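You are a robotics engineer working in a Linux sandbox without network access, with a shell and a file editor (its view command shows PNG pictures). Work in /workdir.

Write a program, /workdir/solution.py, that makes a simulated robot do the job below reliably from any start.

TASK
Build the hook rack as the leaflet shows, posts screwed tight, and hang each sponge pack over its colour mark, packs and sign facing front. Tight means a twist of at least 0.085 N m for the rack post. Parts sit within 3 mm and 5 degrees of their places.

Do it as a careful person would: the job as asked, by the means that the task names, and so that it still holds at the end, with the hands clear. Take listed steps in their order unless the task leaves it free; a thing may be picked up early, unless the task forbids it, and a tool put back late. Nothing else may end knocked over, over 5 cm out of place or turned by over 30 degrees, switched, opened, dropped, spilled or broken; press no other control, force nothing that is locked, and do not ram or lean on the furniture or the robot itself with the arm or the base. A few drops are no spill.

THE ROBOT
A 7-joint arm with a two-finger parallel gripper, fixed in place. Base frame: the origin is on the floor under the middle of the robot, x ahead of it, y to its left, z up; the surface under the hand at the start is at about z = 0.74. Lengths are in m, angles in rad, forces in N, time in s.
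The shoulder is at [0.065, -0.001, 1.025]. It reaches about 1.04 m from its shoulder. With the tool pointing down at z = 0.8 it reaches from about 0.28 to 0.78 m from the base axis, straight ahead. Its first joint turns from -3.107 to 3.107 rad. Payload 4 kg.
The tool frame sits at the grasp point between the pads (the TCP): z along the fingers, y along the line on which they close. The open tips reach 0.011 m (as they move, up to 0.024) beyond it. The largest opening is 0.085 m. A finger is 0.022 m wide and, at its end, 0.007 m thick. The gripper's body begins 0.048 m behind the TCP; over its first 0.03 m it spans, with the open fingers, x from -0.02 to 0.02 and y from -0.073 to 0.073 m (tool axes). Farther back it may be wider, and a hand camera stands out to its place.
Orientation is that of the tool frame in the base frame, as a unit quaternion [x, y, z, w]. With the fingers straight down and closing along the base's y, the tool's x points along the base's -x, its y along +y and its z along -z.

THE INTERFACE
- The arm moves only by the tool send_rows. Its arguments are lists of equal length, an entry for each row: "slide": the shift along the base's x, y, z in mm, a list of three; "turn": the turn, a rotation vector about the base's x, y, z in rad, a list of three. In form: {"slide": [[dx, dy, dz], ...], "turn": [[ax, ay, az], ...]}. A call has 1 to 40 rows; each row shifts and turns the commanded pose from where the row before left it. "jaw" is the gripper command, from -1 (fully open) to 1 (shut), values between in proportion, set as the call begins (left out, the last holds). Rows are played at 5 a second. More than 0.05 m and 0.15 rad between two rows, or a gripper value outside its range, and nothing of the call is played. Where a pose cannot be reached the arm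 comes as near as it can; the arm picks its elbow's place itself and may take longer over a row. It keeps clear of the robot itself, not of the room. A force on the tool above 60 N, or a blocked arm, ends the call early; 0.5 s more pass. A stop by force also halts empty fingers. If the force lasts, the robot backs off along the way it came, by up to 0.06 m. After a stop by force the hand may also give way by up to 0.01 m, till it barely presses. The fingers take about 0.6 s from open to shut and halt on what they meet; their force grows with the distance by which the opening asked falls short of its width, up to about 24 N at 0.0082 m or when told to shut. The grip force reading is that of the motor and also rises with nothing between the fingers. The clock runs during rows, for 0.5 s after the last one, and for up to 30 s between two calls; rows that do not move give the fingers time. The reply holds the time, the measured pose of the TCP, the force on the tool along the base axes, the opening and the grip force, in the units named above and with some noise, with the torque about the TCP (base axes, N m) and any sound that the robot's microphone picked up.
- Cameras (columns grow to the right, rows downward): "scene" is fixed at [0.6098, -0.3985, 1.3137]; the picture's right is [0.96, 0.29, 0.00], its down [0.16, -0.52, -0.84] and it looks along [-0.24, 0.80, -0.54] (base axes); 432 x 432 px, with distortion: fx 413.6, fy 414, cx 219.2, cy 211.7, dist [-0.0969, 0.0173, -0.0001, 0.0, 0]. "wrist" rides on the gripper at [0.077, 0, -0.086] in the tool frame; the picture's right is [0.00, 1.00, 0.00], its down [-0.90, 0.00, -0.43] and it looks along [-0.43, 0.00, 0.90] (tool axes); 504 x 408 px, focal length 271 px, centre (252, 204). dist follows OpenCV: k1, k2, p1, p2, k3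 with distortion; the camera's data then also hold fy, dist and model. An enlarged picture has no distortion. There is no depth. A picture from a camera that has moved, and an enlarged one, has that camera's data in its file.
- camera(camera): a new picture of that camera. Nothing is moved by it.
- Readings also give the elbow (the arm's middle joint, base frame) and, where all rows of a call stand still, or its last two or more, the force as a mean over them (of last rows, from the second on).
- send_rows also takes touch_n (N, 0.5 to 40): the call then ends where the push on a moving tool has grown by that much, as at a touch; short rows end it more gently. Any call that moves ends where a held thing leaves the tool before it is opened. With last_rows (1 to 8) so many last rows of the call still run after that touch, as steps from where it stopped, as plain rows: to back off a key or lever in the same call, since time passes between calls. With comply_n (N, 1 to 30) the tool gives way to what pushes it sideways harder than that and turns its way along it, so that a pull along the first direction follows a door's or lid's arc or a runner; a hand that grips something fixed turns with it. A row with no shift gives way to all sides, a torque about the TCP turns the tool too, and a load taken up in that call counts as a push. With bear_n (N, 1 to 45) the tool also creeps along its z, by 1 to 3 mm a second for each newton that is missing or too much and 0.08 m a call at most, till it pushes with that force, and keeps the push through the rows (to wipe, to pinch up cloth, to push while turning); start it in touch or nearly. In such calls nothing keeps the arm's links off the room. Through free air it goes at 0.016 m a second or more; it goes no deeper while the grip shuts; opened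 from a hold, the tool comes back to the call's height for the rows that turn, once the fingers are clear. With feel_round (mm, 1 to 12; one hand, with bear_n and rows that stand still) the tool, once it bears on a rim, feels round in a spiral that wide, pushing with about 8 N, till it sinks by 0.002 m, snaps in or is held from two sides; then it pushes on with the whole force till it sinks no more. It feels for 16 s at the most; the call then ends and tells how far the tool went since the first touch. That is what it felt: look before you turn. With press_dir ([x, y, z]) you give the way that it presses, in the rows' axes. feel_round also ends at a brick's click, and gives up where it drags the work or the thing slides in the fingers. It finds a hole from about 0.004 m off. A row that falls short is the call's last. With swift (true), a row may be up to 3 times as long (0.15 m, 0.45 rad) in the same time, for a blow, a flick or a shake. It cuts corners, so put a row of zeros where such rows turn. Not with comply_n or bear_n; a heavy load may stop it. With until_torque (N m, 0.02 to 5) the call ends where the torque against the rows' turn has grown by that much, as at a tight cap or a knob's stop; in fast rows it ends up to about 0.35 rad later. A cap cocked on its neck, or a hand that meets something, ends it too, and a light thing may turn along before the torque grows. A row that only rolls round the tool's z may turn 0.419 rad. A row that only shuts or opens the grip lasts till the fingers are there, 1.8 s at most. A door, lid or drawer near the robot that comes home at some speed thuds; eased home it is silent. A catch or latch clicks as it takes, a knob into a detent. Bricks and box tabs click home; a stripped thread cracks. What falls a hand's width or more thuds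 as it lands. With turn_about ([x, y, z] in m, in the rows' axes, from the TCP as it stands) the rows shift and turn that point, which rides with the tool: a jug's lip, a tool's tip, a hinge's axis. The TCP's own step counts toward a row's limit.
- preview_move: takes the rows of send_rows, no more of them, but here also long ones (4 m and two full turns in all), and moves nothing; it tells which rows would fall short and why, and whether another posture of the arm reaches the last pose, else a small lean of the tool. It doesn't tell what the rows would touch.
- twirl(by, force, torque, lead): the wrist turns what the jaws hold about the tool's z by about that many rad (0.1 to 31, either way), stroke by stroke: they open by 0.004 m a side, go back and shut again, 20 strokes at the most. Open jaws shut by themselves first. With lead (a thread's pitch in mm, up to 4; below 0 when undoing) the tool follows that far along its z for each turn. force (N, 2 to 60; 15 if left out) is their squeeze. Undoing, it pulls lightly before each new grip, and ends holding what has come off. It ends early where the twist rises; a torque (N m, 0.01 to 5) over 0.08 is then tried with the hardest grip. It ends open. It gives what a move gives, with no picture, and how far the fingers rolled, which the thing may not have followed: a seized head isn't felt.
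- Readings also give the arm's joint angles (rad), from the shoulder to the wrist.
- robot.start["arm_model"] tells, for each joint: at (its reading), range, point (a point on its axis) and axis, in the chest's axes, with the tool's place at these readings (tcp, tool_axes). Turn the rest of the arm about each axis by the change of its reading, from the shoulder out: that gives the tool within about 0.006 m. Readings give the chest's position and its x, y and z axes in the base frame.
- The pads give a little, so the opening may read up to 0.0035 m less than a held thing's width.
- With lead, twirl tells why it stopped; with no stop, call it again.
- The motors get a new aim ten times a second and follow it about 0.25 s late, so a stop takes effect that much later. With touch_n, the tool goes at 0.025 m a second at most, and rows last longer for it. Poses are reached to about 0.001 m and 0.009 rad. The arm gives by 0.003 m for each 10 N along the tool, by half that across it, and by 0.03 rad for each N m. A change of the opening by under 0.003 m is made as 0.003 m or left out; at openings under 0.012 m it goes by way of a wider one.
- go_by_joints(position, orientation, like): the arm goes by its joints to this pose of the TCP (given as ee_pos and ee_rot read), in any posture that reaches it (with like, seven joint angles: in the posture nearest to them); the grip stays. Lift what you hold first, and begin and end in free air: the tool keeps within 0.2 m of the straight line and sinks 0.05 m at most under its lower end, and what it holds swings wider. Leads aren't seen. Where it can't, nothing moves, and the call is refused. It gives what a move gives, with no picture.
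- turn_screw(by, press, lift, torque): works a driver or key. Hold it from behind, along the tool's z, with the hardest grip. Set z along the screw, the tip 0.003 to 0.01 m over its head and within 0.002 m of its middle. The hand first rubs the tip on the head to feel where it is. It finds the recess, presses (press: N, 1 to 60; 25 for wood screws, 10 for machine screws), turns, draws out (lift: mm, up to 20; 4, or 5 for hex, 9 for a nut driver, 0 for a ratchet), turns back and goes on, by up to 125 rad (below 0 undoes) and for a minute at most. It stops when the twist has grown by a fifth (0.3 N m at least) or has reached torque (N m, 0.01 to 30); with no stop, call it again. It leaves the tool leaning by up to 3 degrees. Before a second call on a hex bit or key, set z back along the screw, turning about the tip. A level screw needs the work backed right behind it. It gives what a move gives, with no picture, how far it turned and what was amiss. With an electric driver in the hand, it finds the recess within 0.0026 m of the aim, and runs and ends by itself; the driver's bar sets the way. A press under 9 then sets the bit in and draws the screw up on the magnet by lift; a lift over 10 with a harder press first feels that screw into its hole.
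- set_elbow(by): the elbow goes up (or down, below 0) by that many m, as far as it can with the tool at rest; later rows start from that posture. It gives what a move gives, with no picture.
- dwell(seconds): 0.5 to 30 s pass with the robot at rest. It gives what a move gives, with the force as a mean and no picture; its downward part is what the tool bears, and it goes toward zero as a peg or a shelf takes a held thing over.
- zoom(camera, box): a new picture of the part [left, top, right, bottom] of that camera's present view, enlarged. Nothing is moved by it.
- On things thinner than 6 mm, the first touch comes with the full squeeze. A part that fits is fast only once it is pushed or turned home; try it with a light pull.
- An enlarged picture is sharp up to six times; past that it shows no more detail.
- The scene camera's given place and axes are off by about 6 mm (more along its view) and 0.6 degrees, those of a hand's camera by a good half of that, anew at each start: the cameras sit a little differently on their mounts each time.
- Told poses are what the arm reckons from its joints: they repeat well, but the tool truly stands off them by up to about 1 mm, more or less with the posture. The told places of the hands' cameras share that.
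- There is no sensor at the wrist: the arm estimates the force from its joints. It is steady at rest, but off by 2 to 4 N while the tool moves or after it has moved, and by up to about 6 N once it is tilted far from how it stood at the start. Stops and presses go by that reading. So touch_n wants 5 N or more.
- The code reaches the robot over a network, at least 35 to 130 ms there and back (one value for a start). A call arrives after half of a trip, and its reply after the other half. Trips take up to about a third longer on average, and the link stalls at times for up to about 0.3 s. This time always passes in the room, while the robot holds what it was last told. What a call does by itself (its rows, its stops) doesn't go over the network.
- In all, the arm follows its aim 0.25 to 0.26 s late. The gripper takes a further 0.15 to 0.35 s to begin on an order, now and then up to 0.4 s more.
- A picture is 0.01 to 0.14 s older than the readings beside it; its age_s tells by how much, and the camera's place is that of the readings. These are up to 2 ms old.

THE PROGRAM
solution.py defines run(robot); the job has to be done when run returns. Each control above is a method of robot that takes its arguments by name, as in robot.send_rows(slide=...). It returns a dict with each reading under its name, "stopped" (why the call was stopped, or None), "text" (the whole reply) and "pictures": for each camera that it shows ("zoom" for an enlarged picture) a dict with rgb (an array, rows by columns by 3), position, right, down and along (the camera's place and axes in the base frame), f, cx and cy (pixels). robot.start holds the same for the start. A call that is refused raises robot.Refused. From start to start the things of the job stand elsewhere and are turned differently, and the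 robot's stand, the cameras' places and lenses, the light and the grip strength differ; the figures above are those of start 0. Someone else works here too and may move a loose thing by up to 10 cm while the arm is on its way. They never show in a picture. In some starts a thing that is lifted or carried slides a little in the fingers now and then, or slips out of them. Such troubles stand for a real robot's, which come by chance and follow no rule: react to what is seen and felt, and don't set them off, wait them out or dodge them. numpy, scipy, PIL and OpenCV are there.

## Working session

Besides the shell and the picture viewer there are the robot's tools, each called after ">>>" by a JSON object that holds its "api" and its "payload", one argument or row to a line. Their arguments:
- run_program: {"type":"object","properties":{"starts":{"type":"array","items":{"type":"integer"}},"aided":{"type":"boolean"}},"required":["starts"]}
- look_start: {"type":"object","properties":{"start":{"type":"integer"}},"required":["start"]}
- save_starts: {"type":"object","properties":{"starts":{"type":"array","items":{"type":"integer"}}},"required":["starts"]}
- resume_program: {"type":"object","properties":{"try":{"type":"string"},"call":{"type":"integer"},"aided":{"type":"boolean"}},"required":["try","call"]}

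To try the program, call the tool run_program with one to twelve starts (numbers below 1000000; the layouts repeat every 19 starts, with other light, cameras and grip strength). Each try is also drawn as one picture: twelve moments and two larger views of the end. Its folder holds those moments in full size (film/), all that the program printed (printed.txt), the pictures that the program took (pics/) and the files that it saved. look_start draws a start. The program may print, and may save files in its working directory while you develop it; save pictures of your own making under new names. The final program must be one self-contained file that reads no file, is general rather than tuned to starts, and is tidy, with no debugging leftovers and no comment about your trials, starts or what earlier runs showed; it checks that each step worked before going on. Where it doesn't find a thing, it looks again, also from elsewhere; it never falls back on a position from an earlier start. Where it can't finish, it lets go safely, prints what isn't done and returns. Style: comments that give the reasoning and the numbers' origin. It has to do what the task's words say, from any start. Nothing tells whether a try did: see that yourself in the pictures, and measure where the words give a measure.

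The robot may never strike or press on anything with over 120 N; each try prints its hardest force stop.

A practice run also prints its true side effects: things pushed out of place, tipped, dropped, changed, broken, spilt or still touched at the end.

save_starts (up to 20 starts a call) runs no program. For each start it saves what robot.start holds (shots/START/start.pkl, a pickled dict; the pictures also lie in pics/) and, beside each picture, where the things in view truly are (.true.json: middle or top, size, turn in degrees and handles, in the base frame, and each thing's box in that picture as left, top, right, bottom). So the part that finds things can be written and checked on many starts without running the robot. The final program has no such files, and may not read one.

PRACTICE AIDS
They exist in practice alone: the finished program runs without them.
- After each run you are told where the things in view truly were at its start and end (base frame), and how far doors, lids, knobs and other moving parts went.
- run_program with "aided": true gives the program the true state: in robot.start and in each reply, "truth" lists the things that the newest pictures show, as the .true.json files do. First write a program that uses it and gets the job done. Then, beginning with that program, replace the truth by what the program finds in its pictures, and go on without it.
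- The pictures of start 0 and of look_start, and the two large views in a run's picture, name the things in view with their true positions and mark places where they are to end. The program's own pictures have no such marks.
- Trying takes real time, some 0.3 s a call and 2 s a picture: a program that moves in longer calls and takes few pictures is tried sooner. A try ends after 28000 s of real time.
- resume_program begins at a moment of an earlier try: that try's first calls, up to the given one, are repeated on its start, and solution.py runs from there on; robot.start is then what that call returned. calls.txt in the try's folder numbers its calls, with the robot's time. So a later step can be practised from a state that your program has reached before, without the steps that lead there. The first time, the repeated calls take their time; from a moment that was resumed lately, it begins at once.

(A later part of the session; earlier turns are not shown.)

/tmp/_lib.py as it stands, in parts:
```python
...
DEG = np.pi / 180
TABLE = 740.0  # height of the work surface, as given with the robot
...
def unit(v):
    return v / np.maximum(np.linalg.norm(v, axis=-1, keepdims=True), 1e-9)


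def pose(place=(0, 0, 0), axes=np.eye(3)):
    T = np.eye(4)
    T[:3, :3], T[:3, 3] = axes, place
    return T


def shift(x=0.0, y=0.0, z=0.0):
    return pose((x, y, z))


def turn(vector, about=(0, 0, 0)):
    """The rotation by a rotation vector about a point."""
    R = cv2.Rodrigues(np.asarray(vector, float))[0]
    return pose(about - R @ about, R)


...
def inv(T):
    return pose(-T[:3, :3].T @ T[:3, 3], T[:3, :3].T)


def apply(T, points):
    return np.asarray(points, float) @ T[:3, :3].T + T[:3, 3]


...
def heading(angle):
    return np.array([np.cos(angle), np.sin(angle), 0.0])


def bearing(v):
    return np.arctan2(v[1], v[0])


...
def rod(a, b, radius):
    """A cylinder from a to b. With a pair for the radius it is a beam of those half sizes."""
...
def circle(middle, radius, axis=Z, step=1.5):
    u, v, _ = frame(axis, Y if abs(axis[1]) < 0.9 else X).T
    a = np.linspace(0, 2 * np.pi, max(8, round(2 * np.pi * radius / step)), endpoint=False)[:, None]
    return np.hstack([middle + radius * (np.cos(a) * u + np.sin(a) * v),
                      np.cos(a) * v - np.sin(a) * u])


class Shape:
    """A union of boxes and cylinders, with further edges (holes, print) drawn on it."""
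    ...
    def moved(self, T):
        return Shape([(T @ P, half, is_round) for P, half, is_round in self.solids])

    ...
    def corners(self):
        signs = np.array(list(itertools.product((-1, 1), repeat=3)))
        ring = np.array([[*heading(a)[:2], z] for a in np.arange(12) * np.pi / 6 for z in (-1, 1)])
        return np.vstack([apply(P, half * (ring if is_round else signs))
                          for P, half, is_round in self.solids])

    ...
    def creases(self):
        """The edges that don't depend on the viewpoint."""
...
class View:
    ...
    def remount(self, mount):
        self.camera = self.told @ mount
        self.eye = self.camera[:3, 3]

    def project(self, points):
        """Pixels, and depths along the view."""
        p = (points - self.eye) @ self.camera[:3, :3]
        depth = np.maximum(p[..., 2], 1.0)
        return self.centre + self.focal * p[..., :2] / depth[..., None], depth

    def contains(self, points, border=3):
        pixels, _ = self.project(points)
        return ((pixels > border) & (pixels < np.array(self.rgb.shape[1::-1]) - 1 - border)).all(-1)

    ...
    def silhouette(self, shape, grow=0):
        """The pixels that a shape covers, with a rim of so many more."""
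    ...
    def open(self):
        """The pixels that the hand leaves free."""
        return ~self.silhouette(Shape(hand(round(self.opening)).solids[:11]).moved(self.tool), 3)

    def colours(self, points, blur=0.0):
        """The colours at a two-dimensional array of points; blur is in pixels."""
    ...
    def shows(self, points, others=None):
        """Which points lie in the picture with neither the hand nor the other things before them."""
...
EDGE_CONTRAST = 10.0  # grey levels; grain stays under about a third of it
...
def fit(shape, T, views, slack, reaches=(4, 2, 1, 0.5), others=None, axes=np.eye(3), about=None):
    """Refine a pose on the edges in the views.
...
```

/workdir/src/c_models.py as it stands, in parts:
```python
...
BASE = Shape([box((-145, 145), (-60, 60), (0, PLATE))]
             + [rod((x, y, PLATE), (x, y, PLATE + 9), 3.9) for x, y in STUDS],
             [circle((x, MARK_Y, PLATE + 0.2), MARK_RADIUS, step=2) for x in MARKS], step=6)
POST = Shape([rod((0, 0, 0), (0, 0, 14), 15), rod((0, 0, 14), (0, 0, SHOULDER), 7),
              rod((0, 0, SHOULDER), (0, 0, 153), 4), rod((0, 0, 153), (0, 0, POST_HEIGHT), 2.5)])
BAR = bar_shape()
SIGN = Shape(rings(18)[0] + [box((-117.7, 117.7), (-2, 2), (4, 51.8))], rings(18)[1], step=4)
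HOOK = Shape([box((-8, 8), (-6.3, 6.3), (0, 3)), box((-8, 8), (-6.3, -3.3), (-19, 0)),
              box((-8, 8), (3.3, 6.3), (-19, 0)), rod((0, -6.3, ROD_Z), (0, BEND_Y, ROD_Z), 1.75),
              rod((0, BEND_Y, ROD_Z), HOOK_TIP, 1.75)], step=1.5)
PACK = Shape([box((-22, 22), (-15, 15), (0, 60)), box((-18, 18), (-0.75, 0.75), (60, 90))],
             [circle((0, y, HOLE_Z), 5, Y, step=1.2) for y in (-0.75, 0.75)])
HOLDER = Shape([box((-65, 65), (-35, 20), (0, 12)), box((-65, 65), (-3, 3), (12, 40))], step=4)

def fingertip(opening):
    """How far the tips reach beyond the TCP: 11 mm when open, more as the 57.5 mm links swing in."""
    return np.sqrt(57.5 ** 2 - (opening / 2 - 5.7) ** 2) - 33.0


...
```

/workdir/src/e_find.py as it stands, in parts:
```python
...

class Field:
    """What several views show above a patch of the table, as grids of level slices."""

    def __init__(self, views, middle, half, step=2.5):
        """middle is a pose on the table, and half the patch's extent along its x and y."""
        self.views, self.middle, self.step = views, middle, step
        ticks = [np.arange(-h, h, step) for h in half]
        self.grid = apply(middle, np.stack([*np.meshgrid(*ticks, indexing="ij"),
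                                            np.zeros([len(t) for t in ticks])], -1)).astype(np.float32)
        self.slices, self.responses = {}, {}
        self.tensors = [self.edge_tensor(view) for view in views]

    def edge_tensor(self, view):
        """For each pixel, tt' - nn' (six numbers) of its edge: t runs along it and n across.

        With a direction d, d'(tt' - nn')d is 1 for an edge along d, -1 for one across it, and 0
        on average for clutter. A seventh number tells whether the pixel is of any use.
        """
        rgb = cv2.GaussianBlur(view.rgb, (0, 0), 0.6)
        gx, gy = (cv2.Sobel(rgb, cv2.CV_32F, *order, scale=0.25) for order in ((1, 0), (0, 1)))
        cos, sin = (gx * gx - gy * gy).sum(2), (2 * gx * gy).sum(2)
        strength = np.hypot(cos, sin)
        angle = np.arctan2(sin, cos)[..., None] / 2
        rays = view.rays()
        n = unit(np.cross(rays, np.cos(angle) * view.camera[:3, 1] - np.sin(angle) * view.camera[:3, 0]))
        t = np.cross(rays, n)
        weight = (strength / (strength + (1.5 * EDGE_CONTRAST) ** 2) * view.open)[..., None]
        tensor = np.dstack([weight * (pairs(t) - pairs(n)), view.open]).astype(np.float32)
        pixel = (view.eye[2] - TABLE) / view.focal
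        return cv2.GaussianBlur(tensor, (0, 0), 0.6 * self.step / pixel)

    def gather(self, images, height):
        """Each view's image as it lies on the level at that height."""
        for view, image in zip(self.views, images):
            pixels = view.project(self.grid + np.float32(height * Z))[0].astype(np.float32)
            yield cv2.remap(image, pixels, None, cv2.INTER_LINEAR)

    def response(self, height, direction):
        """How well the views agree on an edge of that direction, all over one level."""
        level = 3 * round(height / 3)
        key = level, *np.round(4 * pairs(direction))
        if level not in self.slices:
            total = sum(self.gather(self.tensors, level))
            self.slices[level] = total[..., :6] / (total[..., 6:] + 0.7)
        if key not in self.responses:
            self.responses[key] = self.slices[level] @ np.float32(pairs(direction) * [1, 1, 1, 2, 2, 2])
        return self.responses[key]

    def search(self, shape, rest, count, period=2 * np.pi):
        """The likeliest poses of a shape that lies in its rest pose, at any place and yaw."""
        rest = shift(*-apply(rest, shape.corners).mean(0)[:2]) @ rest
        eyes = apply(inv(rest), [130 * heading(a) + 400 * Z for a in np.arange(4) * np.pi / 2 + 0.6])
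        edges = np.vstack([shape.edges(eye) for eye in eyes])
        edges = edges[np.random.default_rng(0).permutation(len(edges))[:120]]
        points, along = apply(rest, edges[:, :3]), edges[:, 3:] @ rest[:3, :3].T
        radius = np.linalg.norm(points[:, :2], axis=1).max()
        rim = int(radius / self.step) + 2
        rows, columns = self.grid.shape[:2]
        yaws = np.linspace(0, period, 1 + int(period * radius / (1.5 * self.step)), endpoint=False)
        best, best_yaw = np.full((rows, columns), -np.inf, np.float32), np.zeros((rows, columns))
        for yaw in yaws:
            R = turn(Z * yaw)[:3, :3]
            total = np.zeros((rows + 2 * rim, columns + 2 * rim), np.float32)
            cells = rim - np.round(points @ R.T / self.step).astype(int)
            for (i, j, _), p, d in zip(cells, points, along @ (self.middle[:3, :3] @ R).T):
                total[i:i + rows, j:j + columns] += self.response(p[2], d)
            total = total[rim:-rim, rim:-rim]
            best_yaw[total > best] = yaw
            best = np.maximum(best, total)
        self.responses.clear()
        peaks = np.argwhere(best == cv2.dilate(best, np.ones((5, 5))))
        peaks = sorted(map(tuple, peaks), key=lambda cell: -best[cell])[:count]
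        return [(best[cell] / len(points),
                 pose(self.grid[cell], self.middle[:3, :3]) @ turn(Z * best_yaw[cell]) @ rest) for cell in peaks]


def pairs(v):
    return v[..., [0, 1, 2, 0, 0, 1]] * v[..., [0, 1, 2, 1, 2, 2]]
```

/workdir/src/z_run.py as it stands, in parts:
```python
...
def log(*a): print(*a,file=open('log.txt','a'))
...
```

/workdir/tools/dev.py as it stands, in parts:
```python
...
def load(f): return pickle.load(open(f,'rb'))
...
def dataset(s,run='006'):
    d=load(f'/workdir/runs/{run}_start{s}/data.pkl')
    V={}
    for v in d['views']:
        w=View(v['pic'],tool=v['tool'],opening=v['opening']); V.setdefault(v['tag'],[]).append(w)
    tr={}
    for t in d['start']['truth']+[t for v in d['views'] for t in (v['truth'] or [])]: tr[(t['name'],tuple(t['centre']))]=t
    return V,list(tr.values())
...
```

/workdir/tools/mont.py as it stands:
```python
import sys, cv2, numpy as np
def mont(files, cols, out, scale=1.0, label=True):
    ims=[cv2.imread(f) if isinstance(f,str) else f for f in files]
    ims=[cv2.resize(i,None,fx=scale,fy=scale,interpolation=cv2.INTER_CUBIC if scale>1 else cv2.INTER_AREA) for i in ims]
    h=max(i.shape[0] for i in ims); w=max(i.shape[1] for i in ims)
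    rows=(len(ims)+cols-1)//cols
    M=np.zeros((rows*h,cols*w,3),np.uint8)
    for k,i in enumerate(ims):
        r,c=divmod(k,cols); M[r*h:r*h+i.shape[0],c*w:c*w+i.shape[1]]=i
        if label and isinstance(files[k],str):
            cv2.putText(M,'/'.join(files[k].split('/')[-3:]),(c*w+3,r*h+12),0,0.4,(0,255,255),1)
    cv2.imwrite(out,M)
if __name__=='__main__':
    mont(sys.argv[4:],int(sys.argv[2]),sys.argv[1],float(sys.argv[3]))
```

View /workdir/view/a.png

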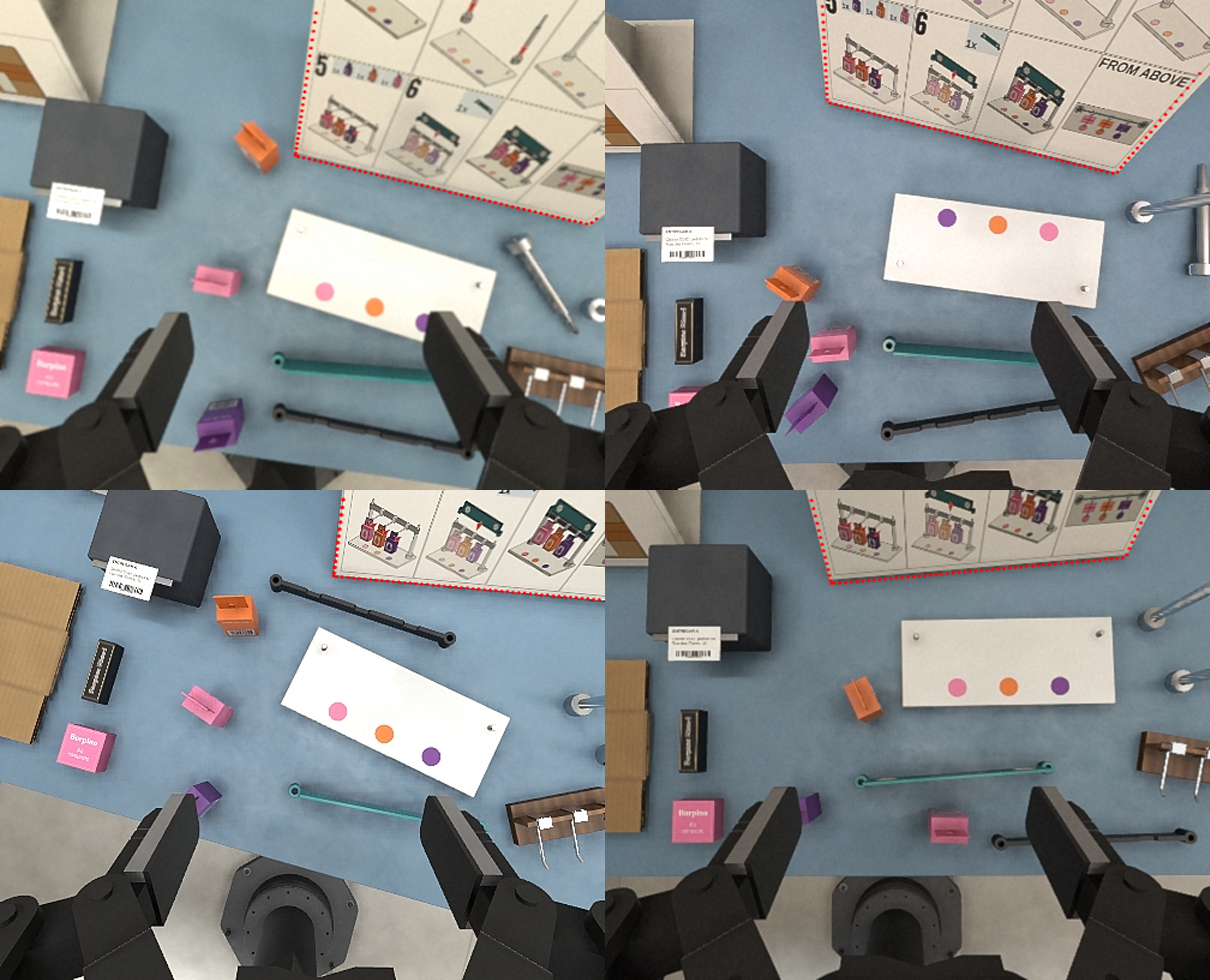

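```bash
cd /workdir && python3 - <<'E'
s=open('src/c_models.py').read()
s=s.replace('''step=4)


def fingertip''','''step=4)
LEAFLET = Shape([rod((0, 0, 0), (0, 192, 265), (210, 1))], step=6)
LEAFLET_FOOT = Shape([rod((0, 0, 0), (0, 58, 80), (210, 1))], step=6)  # what pictures of the table show of it


def fingertip''')
open('src/c_models.py','w').write(s)
s=open('src/e_find.py').read()
s=s.replace('''    def __init__(self, views, middle, half, step=2.5):
        """middle is a pose on the table, and half the patch's extent along its x and y."""
        self.views, self.middle, self.step = views, middle, step
''','''    def __init__(self, views, middle, half, known, step=2.5):
        """middle is a pose on the table and half the patch's extent along its x and y.

        known lists the shapes and poses of what is already accounted for.
        """
        self.views, self.middle, self.step = views, middle, step
''')
s=s.replace('''self.tensors = [self.edge_tensor(view) for view in views]

    def edge_tensor(self, view):''','''self.tensors = [self.edge_tensor(view, known) for view in views]

    def edge_tensor(self, view, known):''')
s=s.replace('''        weight = (strength / (strength + (1.5 * EDGE_CONTRAST) ** 2) * view.open)[..., None]
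''','''        weight = (strength / (strength + (1.5 * EDGE_CONTRAST) ** 2) * view.open)[..., None]
        for shape, T in known:
            if shape is BASE:  # things may have fallen onto it, so only its own edges are left out
                for pixel in view.project(apply(T, Shape(BASE.solids, BASE.drawn, 1.5).creases[:, :3]))[0]:
                    cv2.circle(weight, np.int32(np.clip(pixel.round(), -9, 999)), 3, 0, -1)
            else:
                weight[view.silhouette(shape.moved(T), 2)] = 0
''')
s=s.replace('''    def search(self, shape, rest, count, period=2 * np.pi):
        """The likeliest poses of a shape that lies in its rest pose, at any place and yaw."""''','''    def search(self, shape, rest, count, period=2 * np.pi):
        """The likeliest poses of a shape that lies in its rest pose, anywhere, turned by up to period."""''')
s=s.replace('''

def pairs(v):''','''
    def clutter(self, table_colour, known):
        """Points on whatever else stands on the table: the space through which no view sees its top."""
        masks = []
        for view in self.views:
            rgb = cv2.GaussianBlur(view.rgb, (0, 0), 1) + 1
            light = rgb.sum(2) / table_colour.sum()
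            # Shade and glare change the top's brightness, but hardly its hue.
            bare = (np.abs(np.log(rgb / table_colour / light[..., None])).max(2) < 0.13) & (light > 0.55) & (light < 1.5)
            for shape, T in known:
                bare |= view.silhouette(shape.moved(T), 4)
            masks.append(np.dstack([bare & view.open, view.open]).astype(np.float32))
        points, solid = [], np.ones(self.grid.shape[:2], np.uint8)
        for height in np.arange(0, CLUTTER_HEIGHT, 8):
            votes = sum(self.gather(masks, height))
            solid = cv2.morphologyEx(solid & (votes[..., 0] <= 0.2 * votes[..., 1]), cv2.MORPH_OPEN, np.ones((4, 4)))
            points.append(self.grid[::3, ::3][solid[::3, ::3] > 0] + (height + 8) * Z)
        return np.vstack(points)


CLUTTER_HEIGHT = 95  # the boxes and bottles round the work are all lower


def pairs(v):''')
open('src/e_find.py','w').write(s)
E
cat > /tmp/s.py <<'E'
exec(open('/workdir/tools/dev.py').read())
CAL=load('/workdir/tools/cal.pkl')
def lying(sh,R): return shift(z=-apply(R,sh.corners)[:,2].min())@R
K=[('sign',SIGN,np.eye(4),np.pi),('bar',BAR,np.eye(4),np.pi),('pack',PACK,np.eye(4),np.pi),('post',POST,np.eye(4),0),('post',POST,lying(POST,turn(X*94*DEG)),2*np.pi),('hook',HOOK,shift(z=40)@turn(X*3*DEG),2*np.pi),('holder',HOLDER,np.eye(4),2*np.pi)]
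for s in map(int,sys.argv[1:]):
    V,tr=dataset(s); m,B=CAL[s]; vs=V['sur'][:3]+V['sur'][-3:]+V['cal']
    for v in vs: v.remount(m)
    t0=time.time(); az=bearing(B[:3,3]-[60,0,0]); M=pose((*B[:2,3],TABLE))@turn(Z*az)@shift(x=-30)
    F=Field(vs,M,(330,500),[(BASE,B)],4)
    C=F.search(LEAFLET_FOOT,turn(-Z*135*DEG),4,np.pi/2)
    C=[(sc,)+fit(LEAFLET_FOOT,T,vs,(5,5,.5,.3,.3,2),(4,2,1)) for sc,T in C]
    L=max(C,key=lambda c:c[2])[1]; l=[t for t in tr if 'rack leaflet' in t['name']][0]
    print('==',s,round(time.time()-t0,1),[(round(float(c[0]),2),round(float(c[2]),2)) for c in C],(apply(L,[0,96,0])-1000*np.array(l['centre']))[:2])
    F=Field(vs,M,(330,500),[(BASE,B),(LEAFLET,L)])
    for name,sh,rest,per in K:
        t0=time.time(); C=F.search(sh,rest,5,per); o=''
        for sc,T in C:
            c=apply(T,(sh.corners.max(0)+sh.corners.min(0))/2)
            best=sorted([v for v in vs if v.shows(c[None]).all()],key=lambda v:np.linalg.norm(v.eye-c))[:5]
            T,q=fit(sh,T,best,(3,3,1,1,1,3),(3,1.5,.7))
            c=apply(T,(sh.corners.max(0)+sh.corners.min(0))/2)
            d=min([np.linalg.norm(c-1000*np.array(t['centre'])) for t in tr if name in t['name'] and 'base' not in t['name'] and (name!='hook' or 'saddle' in t['name'])] or [999])
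            o+=f' {sc:.2f}/{q:.2f}'+(f'[{d:.0f}]' if d<15 else '')
        print(name,round(time.time()-t0,1),o)
E
python3 /tmp/s.py 0 17 1
```

```text
== 0 1.9 [(0.19, 0.46), (0.18, 0.44), (0.18, 0.46), (0.18, 0.45)] [-342.8  -218.82]
sign 1.6  0.22/0.80[1] 0.22/0.36 0.22/0.38 0.22/0.36 0.21/0.39
bar 1.3  0.22/0.82[1] 0.18/0.40 0.18/0.43 0.17/0.41 0.17/0.51
pack 1.5  0.22/0.69[1] 0.15/0.67[0] 0.13/0.36 0.13/0.58 0.13/0.30
post 1.0  0.14/0.81[2] 0.06/0.27 0.06/0.34 0.05/0.36 0.05/0.42
post 2.2  0.15/0.60[8] 0.15/0.43 0.14/0.49 0.14/0.46 0.14/0.48
hook 0.7  0.18/0.78[2] 0.18/0.50 0.18/0.76[2] 0.15/0.69[2] 0.15/0.51
holder 0.8  0.23/0.43 0.23/0.45 0.22/0.42 0.21/0.42 0.18/0.42
== 17 1.9 [(0.2, 0.5), (0.19, 0.49), (0.19, 0.5), (0.19, 0.42)] [-382.41 -231.2 ]
sign 1.6  0.28/0.92[1] 0.23/0.40 0.22/0.42 0.22/0.40 0.21/0.44
bar 1.1  0.24/0.90[0] 0.17/0.43 0.17/0.37 0.17/0.37 0.17/0.39
pack 1.4  0.16/0.87[0] 0.15/0.87[1] 0.14/0.61 0.14/0.50 0.13/0.63
post 0.9  0.11/0.90[1] 0.06/0.42 0.05/0.48 0.05/0.31 0.05/0.48
post 1.8  0.16/0.81[1] 0.15/0.38 0.14/0.48 0.14/0.41 0.14/0.55
hook 0.7  0.21/0.86[2] 0.20/0.84[1] 0.16/0.57 0.16/0.48 0.16/0.53
holder 0.9  0.24/0.47 0.23/0.47 0.22/0.88[0] 0.22/0.48 0.22/0.50
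== 1 1.8 [(0.19, 0.62), (0.17, 0.55), (0.17, 0.53), (0.17, 0.54)] [ 0.81 -0.48]
sign 1.7  0.39/0.90[1] 0.26/0.69[14] 0.25/0.61 0.24/0.56 0.23/0.62
bar 1.3  0.35/0.89[1] 0.22/0.52 0.20/0.53[14] 0.18/0.47 0.18/0.47
pack 1.4  0.27/0.87[1] 0.25/0.83[1] 0.24/0.84[2] 0.13/0.54 0.12/0.56
post 0.8  0.12/0.88[2] 0.06/0.68 0.06/0.53 0.06/0.38 0.05/0.52
post 1.8  0.20/0.80[1] 0.19/0.64[14] 0.18/0.56 0.16/0.55 0.16/0.54
hook 0.7  0.18/0.86[0] 0.17/0.84[0] 0.16/0.84[1] 0.16/0.64 0.16/0.63
holder 1.0  0.27/0.87[1] 0.20/0.43 0.20/0.46 0.19/0.37 0.18/0.50
```

```bash
cd /workdir && python3 - <<'E'
s=open('src/e_find.py').read()
i=s.index('class Field:')
s=s[:i]+'''class Field:
    """What several views show above a patch of the table, as grids of level slices."""

    def __init__(self, views, middle, half, table_colour, known, step=2.5):
        """middle is a pose on the table and half the patch's extent along its x and y.

        known lists the shapes and poses of what is already accounted for.
        """
        self.views, self.middle, self.step = views, middle, step
        ticks = [np.arange(-h, h, step) for h in half]
        self.grid = apply(middle, np.stack([*np.meshgrid(*ticks, indexing="ij"),
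                                            np.zeros([len(t) for t in ticks])], -1)).astype(np.float32)
        self.slices, self.responses = {}, {}
        self.bare = [self.bare_table(view, table_colour) for view in views]
        self.features = [self.describe(view, bare, known) for view, bare in zip(views, self.bare)]

    @staticmethod
    def bare_table(view, colour):
        """Shade and glare change the table's brightness, but hardly its hue."""
        ratio = (cv2.GaussianBlur(view.rgb, (0, 0), 1) + 1) / colour
        light = ratio.mean(2, keepdims=True)
        return ((np.abs(np.log(ratio / light)) < 0.13) & (light > 0.55) & (light < 1.5)).all(2)

    def describe(self, view, bare, known):
        """For each pixel: its edge (six numbers), whether it is bare table, whether it is of use.

        The edge is held as tt' - nn', where t runs along it and n across. With a direction d,
        d'(tt' - nn')d is then 1 for an edge along d, -1 for one across it, 0 on average for clutter.
        """
        rgb = cv2.GaussianBlur(view.rgb, (0, 0), 0.6)
        gx, gy = (cv2.Sobel(rgb, cv2.CV_32F, *order, scale=0.25) for order in ((1, 0), (0, 1)))
        cos, sin = (gx * gx - gy * gy).sum(2), (2 * gx * gy).sum(2)
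        strength, angle = np.hypot(cos, sin), np.arctan2(sin, cos)[..., None] / 2
        rays = view.rays()
        n = unit(np.cross(rays, np.cos(angle) * view.camera[:3, 1] - np.sin(angle) * view.camera[:3, 0]))
        weight, bare = strength / (strength + (1.5 * EDGE_CONTRAST) ** 2), bare.astype(float)
        for shape, T in known:
            covered = view.silhouette(shape.moved(T), 2)
            bare[covered] = 0.5
            if shape is BASE:  # things may have fallen onto it, so only its own edges are left out
                for pixel in view.project(apply(T, BASE_EDGES))[0]:
                    cv2.circle(weight, np.int32(np.clip(pixel.round(), -9, 999)), 3, 0, -1)
            else:
                weight[covered] = 0
        features = np.dstack([weight[..., None] * (pairs(np.cross(rays, n)) - pairs(n)), bare, np.ones_like(bare)])
        pixel = (view.eye[2] - TABLE) / view.focal
        return cv2.GaussianBlur(np.float32(features * view.open[..., None]), (0, 0), 0.6 * self.step / pixel)

    def gather(self, images, height):
        """The sum of one image of each view, as they lie on the level at that height."""
        grid = self.grid + np.float32(height * Z)
        return sum(cv2.remap(image, view.project(grid)[0].astype(np.float32), None, cv2.INTER_LINEAR)
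                   for view, image in zip(self.views, images))

    def response(self, height, wanted):
        """How well the views bear out a wanted feature, all over one level."""
        level = 3 * round(height / 3)
        key = level, *np.round(4 * wanted)
        if level not in self.slices:
            total = self.gather(self.features, level)
            self.slices[level] = total[..., :7] / (total[..., 7:] + 0.7)
        if key not in self.responses:
            self.responses[key] = self.slices[level] @ np.float32(wanted)
        return self.responses[key]

    def search(self, shape, rest, count, period=2 * np.pi):
        """The likeliest poses of a shape that lies in a rest pose, anywhere, turned by up to period.

        Its edges should show, its body should hide the table, and the table should show round it.
        """
        rest = shift(*-apply(rest, shape.corners).mean(0)[:2]) @ rest
        pick = np.random.default_rng(0).choice
        eyes = apply(inv(rest), [130 * heading(a) + 400 * Z for a in np.arange(4) * np.pi / 2 + 0.6])
        edges = pick(np.vstack([shape.edges(eye) for eye in eyes]), 120)
        body = apply(rest, pick(shape.cloud, 300))
        around = (body + 22 * unit(np.random.default_rng(0).normal(size=body.shape) * [1, 1, 0])) * [1, 1, 0]
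        around = around[np.linalg.norm((around[:, None] - body)[..., :2], axis=2).min(1) > 12]
        points = np.vstack([apply(rest, edges[:, :3]), body[:20], pick(around, 20)])
        radius = np.linalg.norm(points[:, :2], axis=1).max()
        rim = int(radius / self.step) + 2
        rows, columns = self.grid.shape[:2]
        best, best_yaw = np.full((rows, columns), -np.inf, np.float32), np.zeros((rows, columns))
        for yaw in np.linspace(0, period, 1 + int(period * radius / (1.7 * self.step)), endpoint=False):
            R = turn(Z * yaw)[:3, :3]
            wanted = np.zeros((len(points), 7))
            wanted[:120, :6] = pairs(edges[:, 3:] @ (self.middle[:3, :3] @ R @ rest[:3, :3]).T) * [1, 1, 1, 2, 2, 2]
            wanted[120:, 6] = np.repeat([-1, 1], 20)
            total = np.zeros((rows + 2 * rim, columns + 2 * rim), np.float32)
            for (i, j, _), p, w in zip(rim - np.round(points @ R.T / self.step).astype(int), points, wanted):
                total[i:i + rows, j:j + columns] += self.response(p[2], w)
            total = total[rim:-rim, rim:-rim]
            best_yaw[total > best] = yaw
            best = np.maximum(best, total)
        self.responses.clear()
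        peaks = np.argwhere(best == cv2.dilate(best, np.ones((5, 5))))
        peaks = sorted(map(tuple, peaks), key=lambda cell: -best[cell])[:count]
        return [(best[cell] / 120,
                 pose(self.grid[cell], self.middle[:3, :3]) @ turn(Z * best_yaw[cell]) @ rest) for cell in peaks]

    def clutter(self, known):
        """Points on whatever else stands on the table: where hardly a view sees through to its top."""
        masks = []
        for view, bare in zip(self.views, self.bare):
            for shape, T in known:
                bare = bare | view.silhouette(shape.moved(T), 4)
            masks.append(np.float32(np.dstack([bare & view.open, view.open])))
        points, solid = [], np.ones(self.grid.shape[:2], np.uint8)
        for height in np.arange(0, CLUTTER_HEIGHT, 8):
            through, seen = np.moveaxis(self.gather(masks, height), 2, 0)
            solid = cv2.morphologyEx(solid & (through <= 0.2 * seen), cv2.MORPH_OPEN, np.ones((5, 5)))
            points.append(self.grid[::3, ::3][solid[::3, ::3] > 0] + (height + 8) * Z)
        return np.vstack(points)


CLUTTER_HEIGHT = 95  # the boxes and bottles round the work are all lower
BASE_EDGES = Shape(BASE.solids, BASE.drawn, 1.5).creases[:, :3]


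def pairs(v):
    return v[..., [0, 1, 2, 0, 0, 1]] * v[..., [0, 1, 2, 1, 2, 2]]


def table_colour(views, base):
    """The colour that most of the ground round the base has."""
    ring = apply(base, [[(175, 90, 0) * heading(a) for a in np.linspace(0, 2 * np.pi, 90)]])
    return np.median(np.vstack([view.colours(ring, 1)[0][view.shows(ring[0])] for view in views]), axis=0)
'''
open('src/e_find.py','w').write(s)
s=open('/tmp/s.py').read()
s=s.replace("F=Field(vs,M,(330,500),[(BASE,B)],4)","tc=table_colour(vs,B); F=Field(vs,M,(330,500),tc,[(BASE,B)],4)").replace("F=Field(vs,M,(330,500),[(BASE,B),(LEAFLET,L)])","F=Field(vs,M,(330,500),tc,[(BASE,B),(LEAFLET,L)]); known=[(BASE,B),(LEAFLET,L)]")
s=s.replace("L=max(C,key=lambda c:c[2])[1]","L=C[0][1]")
s=s.replace("            o+=f'","            if d<9: known.append((sh,T))\n            o+=f'")
s+='''    P=F.clutter(known); im=np.ascontiguousarray(np.clip(F.gather([v.rgb*v.open[...,None] for v in vs],0)/(F.gather([np.float32(v.open) for v in vs],0)[...,None]+1e-3),0,255)[:,:,::-1].astype(np.uint8))
    q=apply(inv(M),P); im2=im.copy()
    for p in q: cv2.circle(im2,(int((p[1]+500)/2.5),int((p[0]+330)/2.5)),1,(0,int(255-2.6*p[2]),255),-1)
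    IM+=[im[::-1,::-1].copy(),im2[::-1,::-1].copy()]
mont(IM,4,'view/a.png',1.1)
'''
s=s.replace("for s in map","IM=[]\nfor s in map")
open('/tmp/s.py','w').write(s)
E
python3 /tmp/s.py 0 17 1 5 6 16
```

```text
== 0 1.8 [(0.26, 0.55), (0.24, 0.38), (0.23, 0.5), (0.21, 0.46)] [0.24 1.49]
sign 1.9  0.42/0.80[1] 0.33/0.59 0.29/0.46 0.27/0.46 0.25/0.37
bar 1.5  0.41/0.82[1] 0.27/0.57 0.27/0.49 0.26/0.51 0.26/0.49
pack 1.0  0.37/0.69[1] 0.36/0.68[0] 0.29/0.73[2] 0.19/0.59 0.19/0.56
post 1.0  0.25/0.81[3] 0.16/0.41 0.14/0.38 0.14/0.36 0.12/0.42
post 2.6  0.26/0.47 0.24/0.48[15] 0.23/0.46 0.23/0.57[8] 0.22/0.46
hook 1.0  0.29/0.69[2] 0.26/0.76[2] 0.25/0.78[2] 0.23/0.50 0.21/0.49
holder 1.2  0.34/0.71[2] 0.28/0.59[13] 0.26/0.38 0.25/0.38 0.24/0.32
== 17 1.8 [(0.24, 0.59), (0.22, 0.34), (0.22, 0.38), (0.22, 0.36)] [-2.58  1.89]
sign 1.9  0.50/0.92[1] 0.37/0.66 0.31/0.62 0.31/0.53 0.30/0.52
bar 1.4  0.38/0.90[0] 0.27/0.60 0.26/0.43 0.25/0.62 0.25/0.64
pack 1.2  0.33/0.87[0] 0.33/0.87[1] 0.31/0.86[1] 0.20/0.48[12] 0.18/0.60
post 1.1  0.19/0.90[1] 0.14/0.48 0.13/0.26 0.13/0.42 0.12/0.39
post 2.5  0.23/0.51 0.22/0.45 0.22/0.53 0.21/0.52 0.20/0.47
hook 0.9  0.23/0.84[1] 0.23/0.86[2] 0.22/0.59 0.21/0.65 0.21/0.55
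holder 1.2  0.41/0.88[0] 0.27/0.45 0.27/0.40 0.26/0.42 0.25/0.39
== 1 1.7 [(0.25, 0.64), (0.23, 0.55), (0.22, 0.55), (0.22, 0.42)] [ 0.57 -0.31]
sign 2.0  0.50/0.90[1] 0.38/0.69[14] 0.32/0.60 0.31/0.56 0.30/0.57
bar 1.5  0.40/0.89[1] 0.27/0.64 0.26/0.61 0.26/0.63 0.26/0.58
pack 1.2  0.37/0.87[1] 0.35/0.83[1] 0.31/0.84[2] 0.20/0.69 0.19/0.67
post 1.2  0.18/0.88[2] 0.15/0.52 0.14/0.52 0.14/0.53 0.13/0.47
post 2.2  0.25/0.55 0.23/0.64[14] 0.22/0.56 0.20/0.50 0.19/0.51
hook 0.9  0.23/0.84[1] 0.23/0.86[0] 0.22/0.72 0.22/0.54 0.21/0.84[0]
holder 1.2  0.38/0.87[1] 0.33/0.74[13] 0.32/0.75 0.27/0.69 0.24/0.38
== 5 1.7 [(0.27, 0.72), (0.24, 0.67), (0.23, 0.6), (0.21, 0.76)] [-0.98  1.14]
sign 1.9  0.47/0.94[2] 0.35/0.71 0.30/0.63 0.29/0.60 0.29/0.51
bar 1.4  0.36/0.92[1] 0.25/0.51 0.24/0.71 0.24/0.49 0.24/0.51
pack 1.2  0.37/0.89[1] 0.35/0.84[1] 0.30/0.87[2] 0.18/0.52 0.17/0.61
post 1.2  0.19/0.90[3] 0.19/0.87[2] 0.15/0.48 0.15/0.51 0.13/0.54
post 2.5  0.21/0.54 0.20/0.52 0.19/0.52 0.19/0.46 0.18/0.42
hook 1.0  0.26/0.87[2] 0.22/0.88[2] 0.22/0.70 0.22/0.88[2] 0.21/0.65
holder 1.3  0.38/0.87[3] 0.31/0.74 0.31/0.74[13] 0.28/0.70 0.26/0.59
== 6 1.8 [(0.26, 0.64), (0.26, 0.61), (0.23, 0.6), (0.21, 0.62)] [ 4.35 -2.2 ]
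sign 2.0  0.47/0.89[1] 0.35/0.70 0.30/0.64 0.28/0.59 0.28/0.63
bar 1.5  0.40/0.89[1] 0.27/0.64 0.27/0.62 0.26/0.55 0.26/0.62
pack 1.2  0.38/0.84[1] 0.33/0.86[0] 0.31/0.86[0] 0.20/0.57 0.19/0.66
post 1.1  0.20/0.52 0.16/0.53 0.14/0.56 0.12/0.52 0.11/0.33
post 2.2  0.23/0.55 0.22/0.54 0.21/0.52 0.20/0.61[14] 0.19/0.62[13]
hook 0.9  0.31/0.87[1] 0.26/0.84[1] 0.25/0.85[1] 0.24/0.52 0.20/0.71
holder 1.1  0.35/0.83[1] 0.28/0.68[14] 0.27/0.53 0.27/0.71[13] 0.26/0.51
== 16 1.7 [(0.26, 0.57), (0.24, 0.53), (0.22, 0.46), (0.22, 0.48)] [-1.25  3.59]
sign 1.8  0.47/0.87[1] 0.35/0.60 0.30/0.46 0.29/0.54 0.29/0.45
bar 1.4  0.37/0.88[1] 0.27/0.43 0.25/0.58 0.24/0.51 0.24/0.52
pack 1.2  0.36/0.82[1] 0.35/0.83[1] 0.29/0.84[1] 0.21/0.62 0.20/0.60
post 1.3  0.21/0.87[1] 0.14/0.41 0.13/0.44 0.12/0.40 0.11/0.39
post 2.5  0.22/0.48 0.21/0.48 0.21/0.44 0.21/0.40 0.20/0.51
hook 1.0  0.27/0.82[1] 0.25/0.83[1] 0.24/0.84[1] 0.22/0.60 0.22/0.73
holder 1.3  0.36/0.80[1] 0.30/0.40 0.30/0.39 0.29/0.44 0.29/0.44
```

View /workdir/view/a.png

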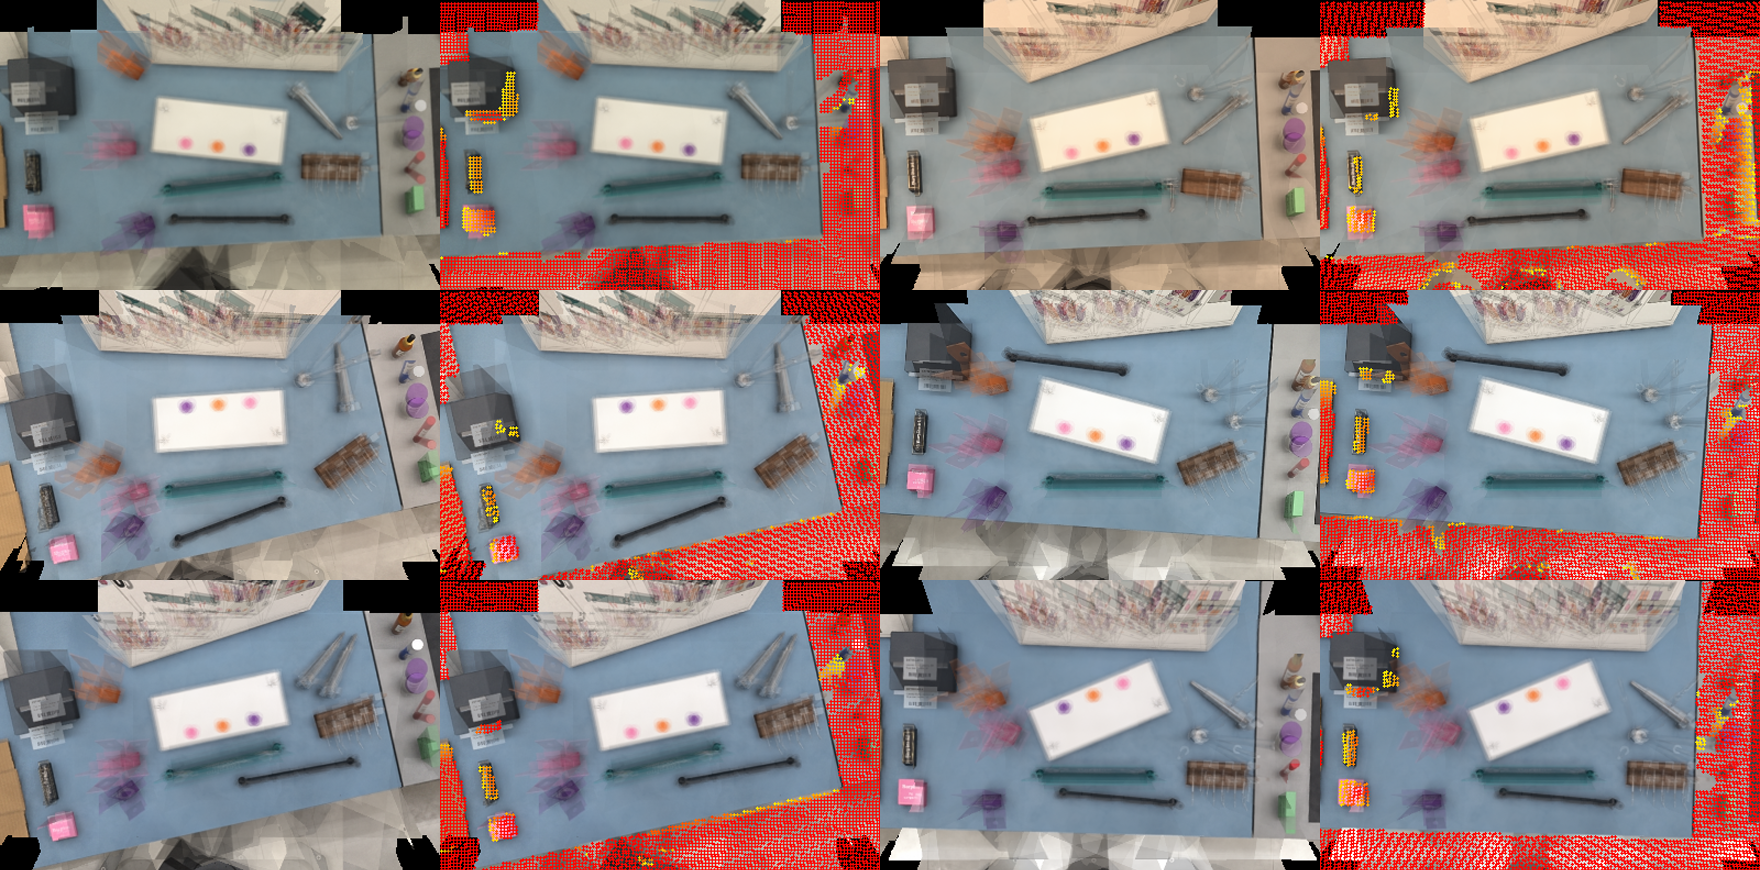

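```bash
cd /workdir && cat > /tmp/m.py <<'E'
exec(open('/workdir/tools/dev.py').read())
CAL=load('/workdir/tools/cal.pkl')
ims=[]
for s in (0,6,16):
    V,tr=dataset(s); m,B=CAL[s]; vs=V['sur']+V['cal']
    for v in vs: v.remount(m)
    t=[t for t in tr if t['name']=='rack post' and t['tilt']>45][0]; c=1000*np.array(t['centre']); print(t)
    L=sorted([v for v in vs if v.shows(c[None]).all() and v.contains(c,50)],key=lambda v:v.project(c)[1])
    for v in L[:4]:
        p,dep=v.project(c); r=int(100*v.focal/dep)
        im=cv2.getRectSubPix(v.rgb.astype(np.uint8),(2*r,2*r),tuple(map(float,p)))
        ims.append(cv2.resize(im[:,:,::-1],(330,330),interpolation=cv2.INTER_CUBIC))
    tc=table_colour(vs,B); f=1000*np.array([t for t in tr if t['name']=='label feeder'][0]['centre'])+[10,10,37]
    print(tc,[np.round(v.colours(f[None,None],2)[0,0]/tc,2) for v in vs if v.shows(f[None]).all()])
mont(ims,4,'view/a.png',1)
E
python3 /tmp/m.py
```

```text
{'name': 'rack post', 'centre': [0.63, 0.217, 0.75], 'size': [0.03, 0.03, 0.157], 'yaw': -93.0, 'tilt': 94, 'foot_top_z': [0.729, 0.771]}
[114.1  132.92 139.88] [array([0.63, 0.55, 0.52], dtype=float32)]
{'name': 'rack post', 'centre': [0.74, 0.159, 0.75], 'size': [0.03, 0.03, 0.157], 'yaw': -7.0, 'tilt': 94, 'foot_top_z': [0.729, 0.771]}
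[119.26 139.83 159.28] [array([0.72, 0.63, 0.59], dtype=float32), array([0.67, 0.59, 0.56], dtype=float32)]
{'name': 'rack post', 'centre': [0.713, 0.303, 0.75], 'size': [0.03, 0.03, 0.157], 'yaw': 98.0, 'tilt': 94, 'foot_top_z': [0.729, 0.771]}
[118.43 139.04 158.03] [array([0.66, 0.58, 0.55], dtype=float32)]
```

View /workdir/view/a.png

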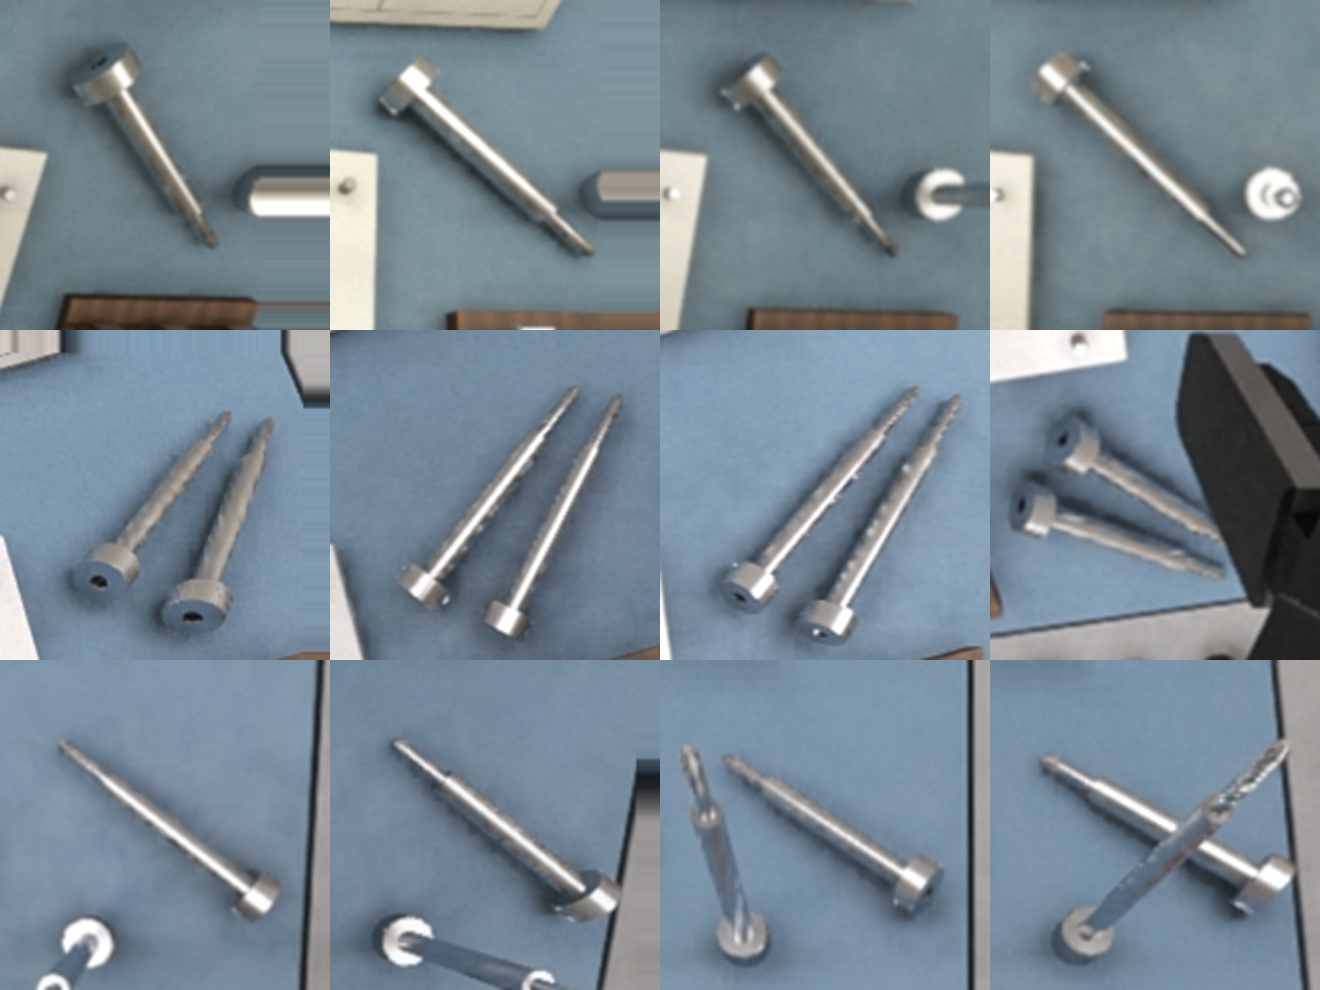

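```bash
cd /workdir && cat > /tmp/m.py <<'E'
exec(open('/workdir/tools/dev.py').read())
CAL=load('/workdir/tools/cal.pkl')
rows=[]
def face(v,T,xs,zs,y,k):
    g=np.stack(np.meshgrid(np.arange(*xs,1/k),[y],np.arange(*zs,1/k)[::-1],indexing='ij'),-1)[:,0].transpose(1,0,2)
    return v.colours(apply(T,g))[:,:,::-1].astype(np.uint8)
for s in (5,17):
    V,tr=dataset(s); m,B=CAL[s]; vs=V['sur']+V['cal']+V['find']
    for v in vs: v.remount(m)
    ims=[]
    for t in tr:
        if 'pack' not in t['name']: continue
        T=shift(*1000*np.array(t['centre'][:2]),740)@turn(Z*t['yaw']*DEG); T,_=fit(PACK,T,vs,(2,2,.5,.1,.1,1))
        for side in (-1,1):
            c=apply(T,[0,15*side,30]); L=[v for v in vs if v.shows(c[None]).all()]
            v=max(L,key=lambda v:unit(v.eye-c)@T[:3,1]*side/np.linalg.norm(v.eye-c))
            ims.append(face(v,T,(-25,25),(0,60),15*side,4))
    rows.append(np.hstack(ims))
    t=[t for t in tr if 'sign' in t['name']][0]
    T=shift(*1000*np.array(t['centre'][:2]),740)@turn(Z*t['yaw']*DEG); T,_=fit(SIGN,T,vs,(2,2,.5,.1,.1,1))
    for side in (-1,1):
        c=apply(T,[0,0,30]); L=[v for v in vs if v.shows(c[None]).all()]
        v=max(L,key=lambda v:unit(v.eye-c)@T[:3,1]*side/np.linalg.norm(v.eye-c))
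        rows.append(face(v,T,(-150,150),(0,55),2*side,4))
cv2.imwrite('view/a.png',np.vstack(rows)[:920])
E
python3 /tmp/m.py
```

```text
(no output)
```

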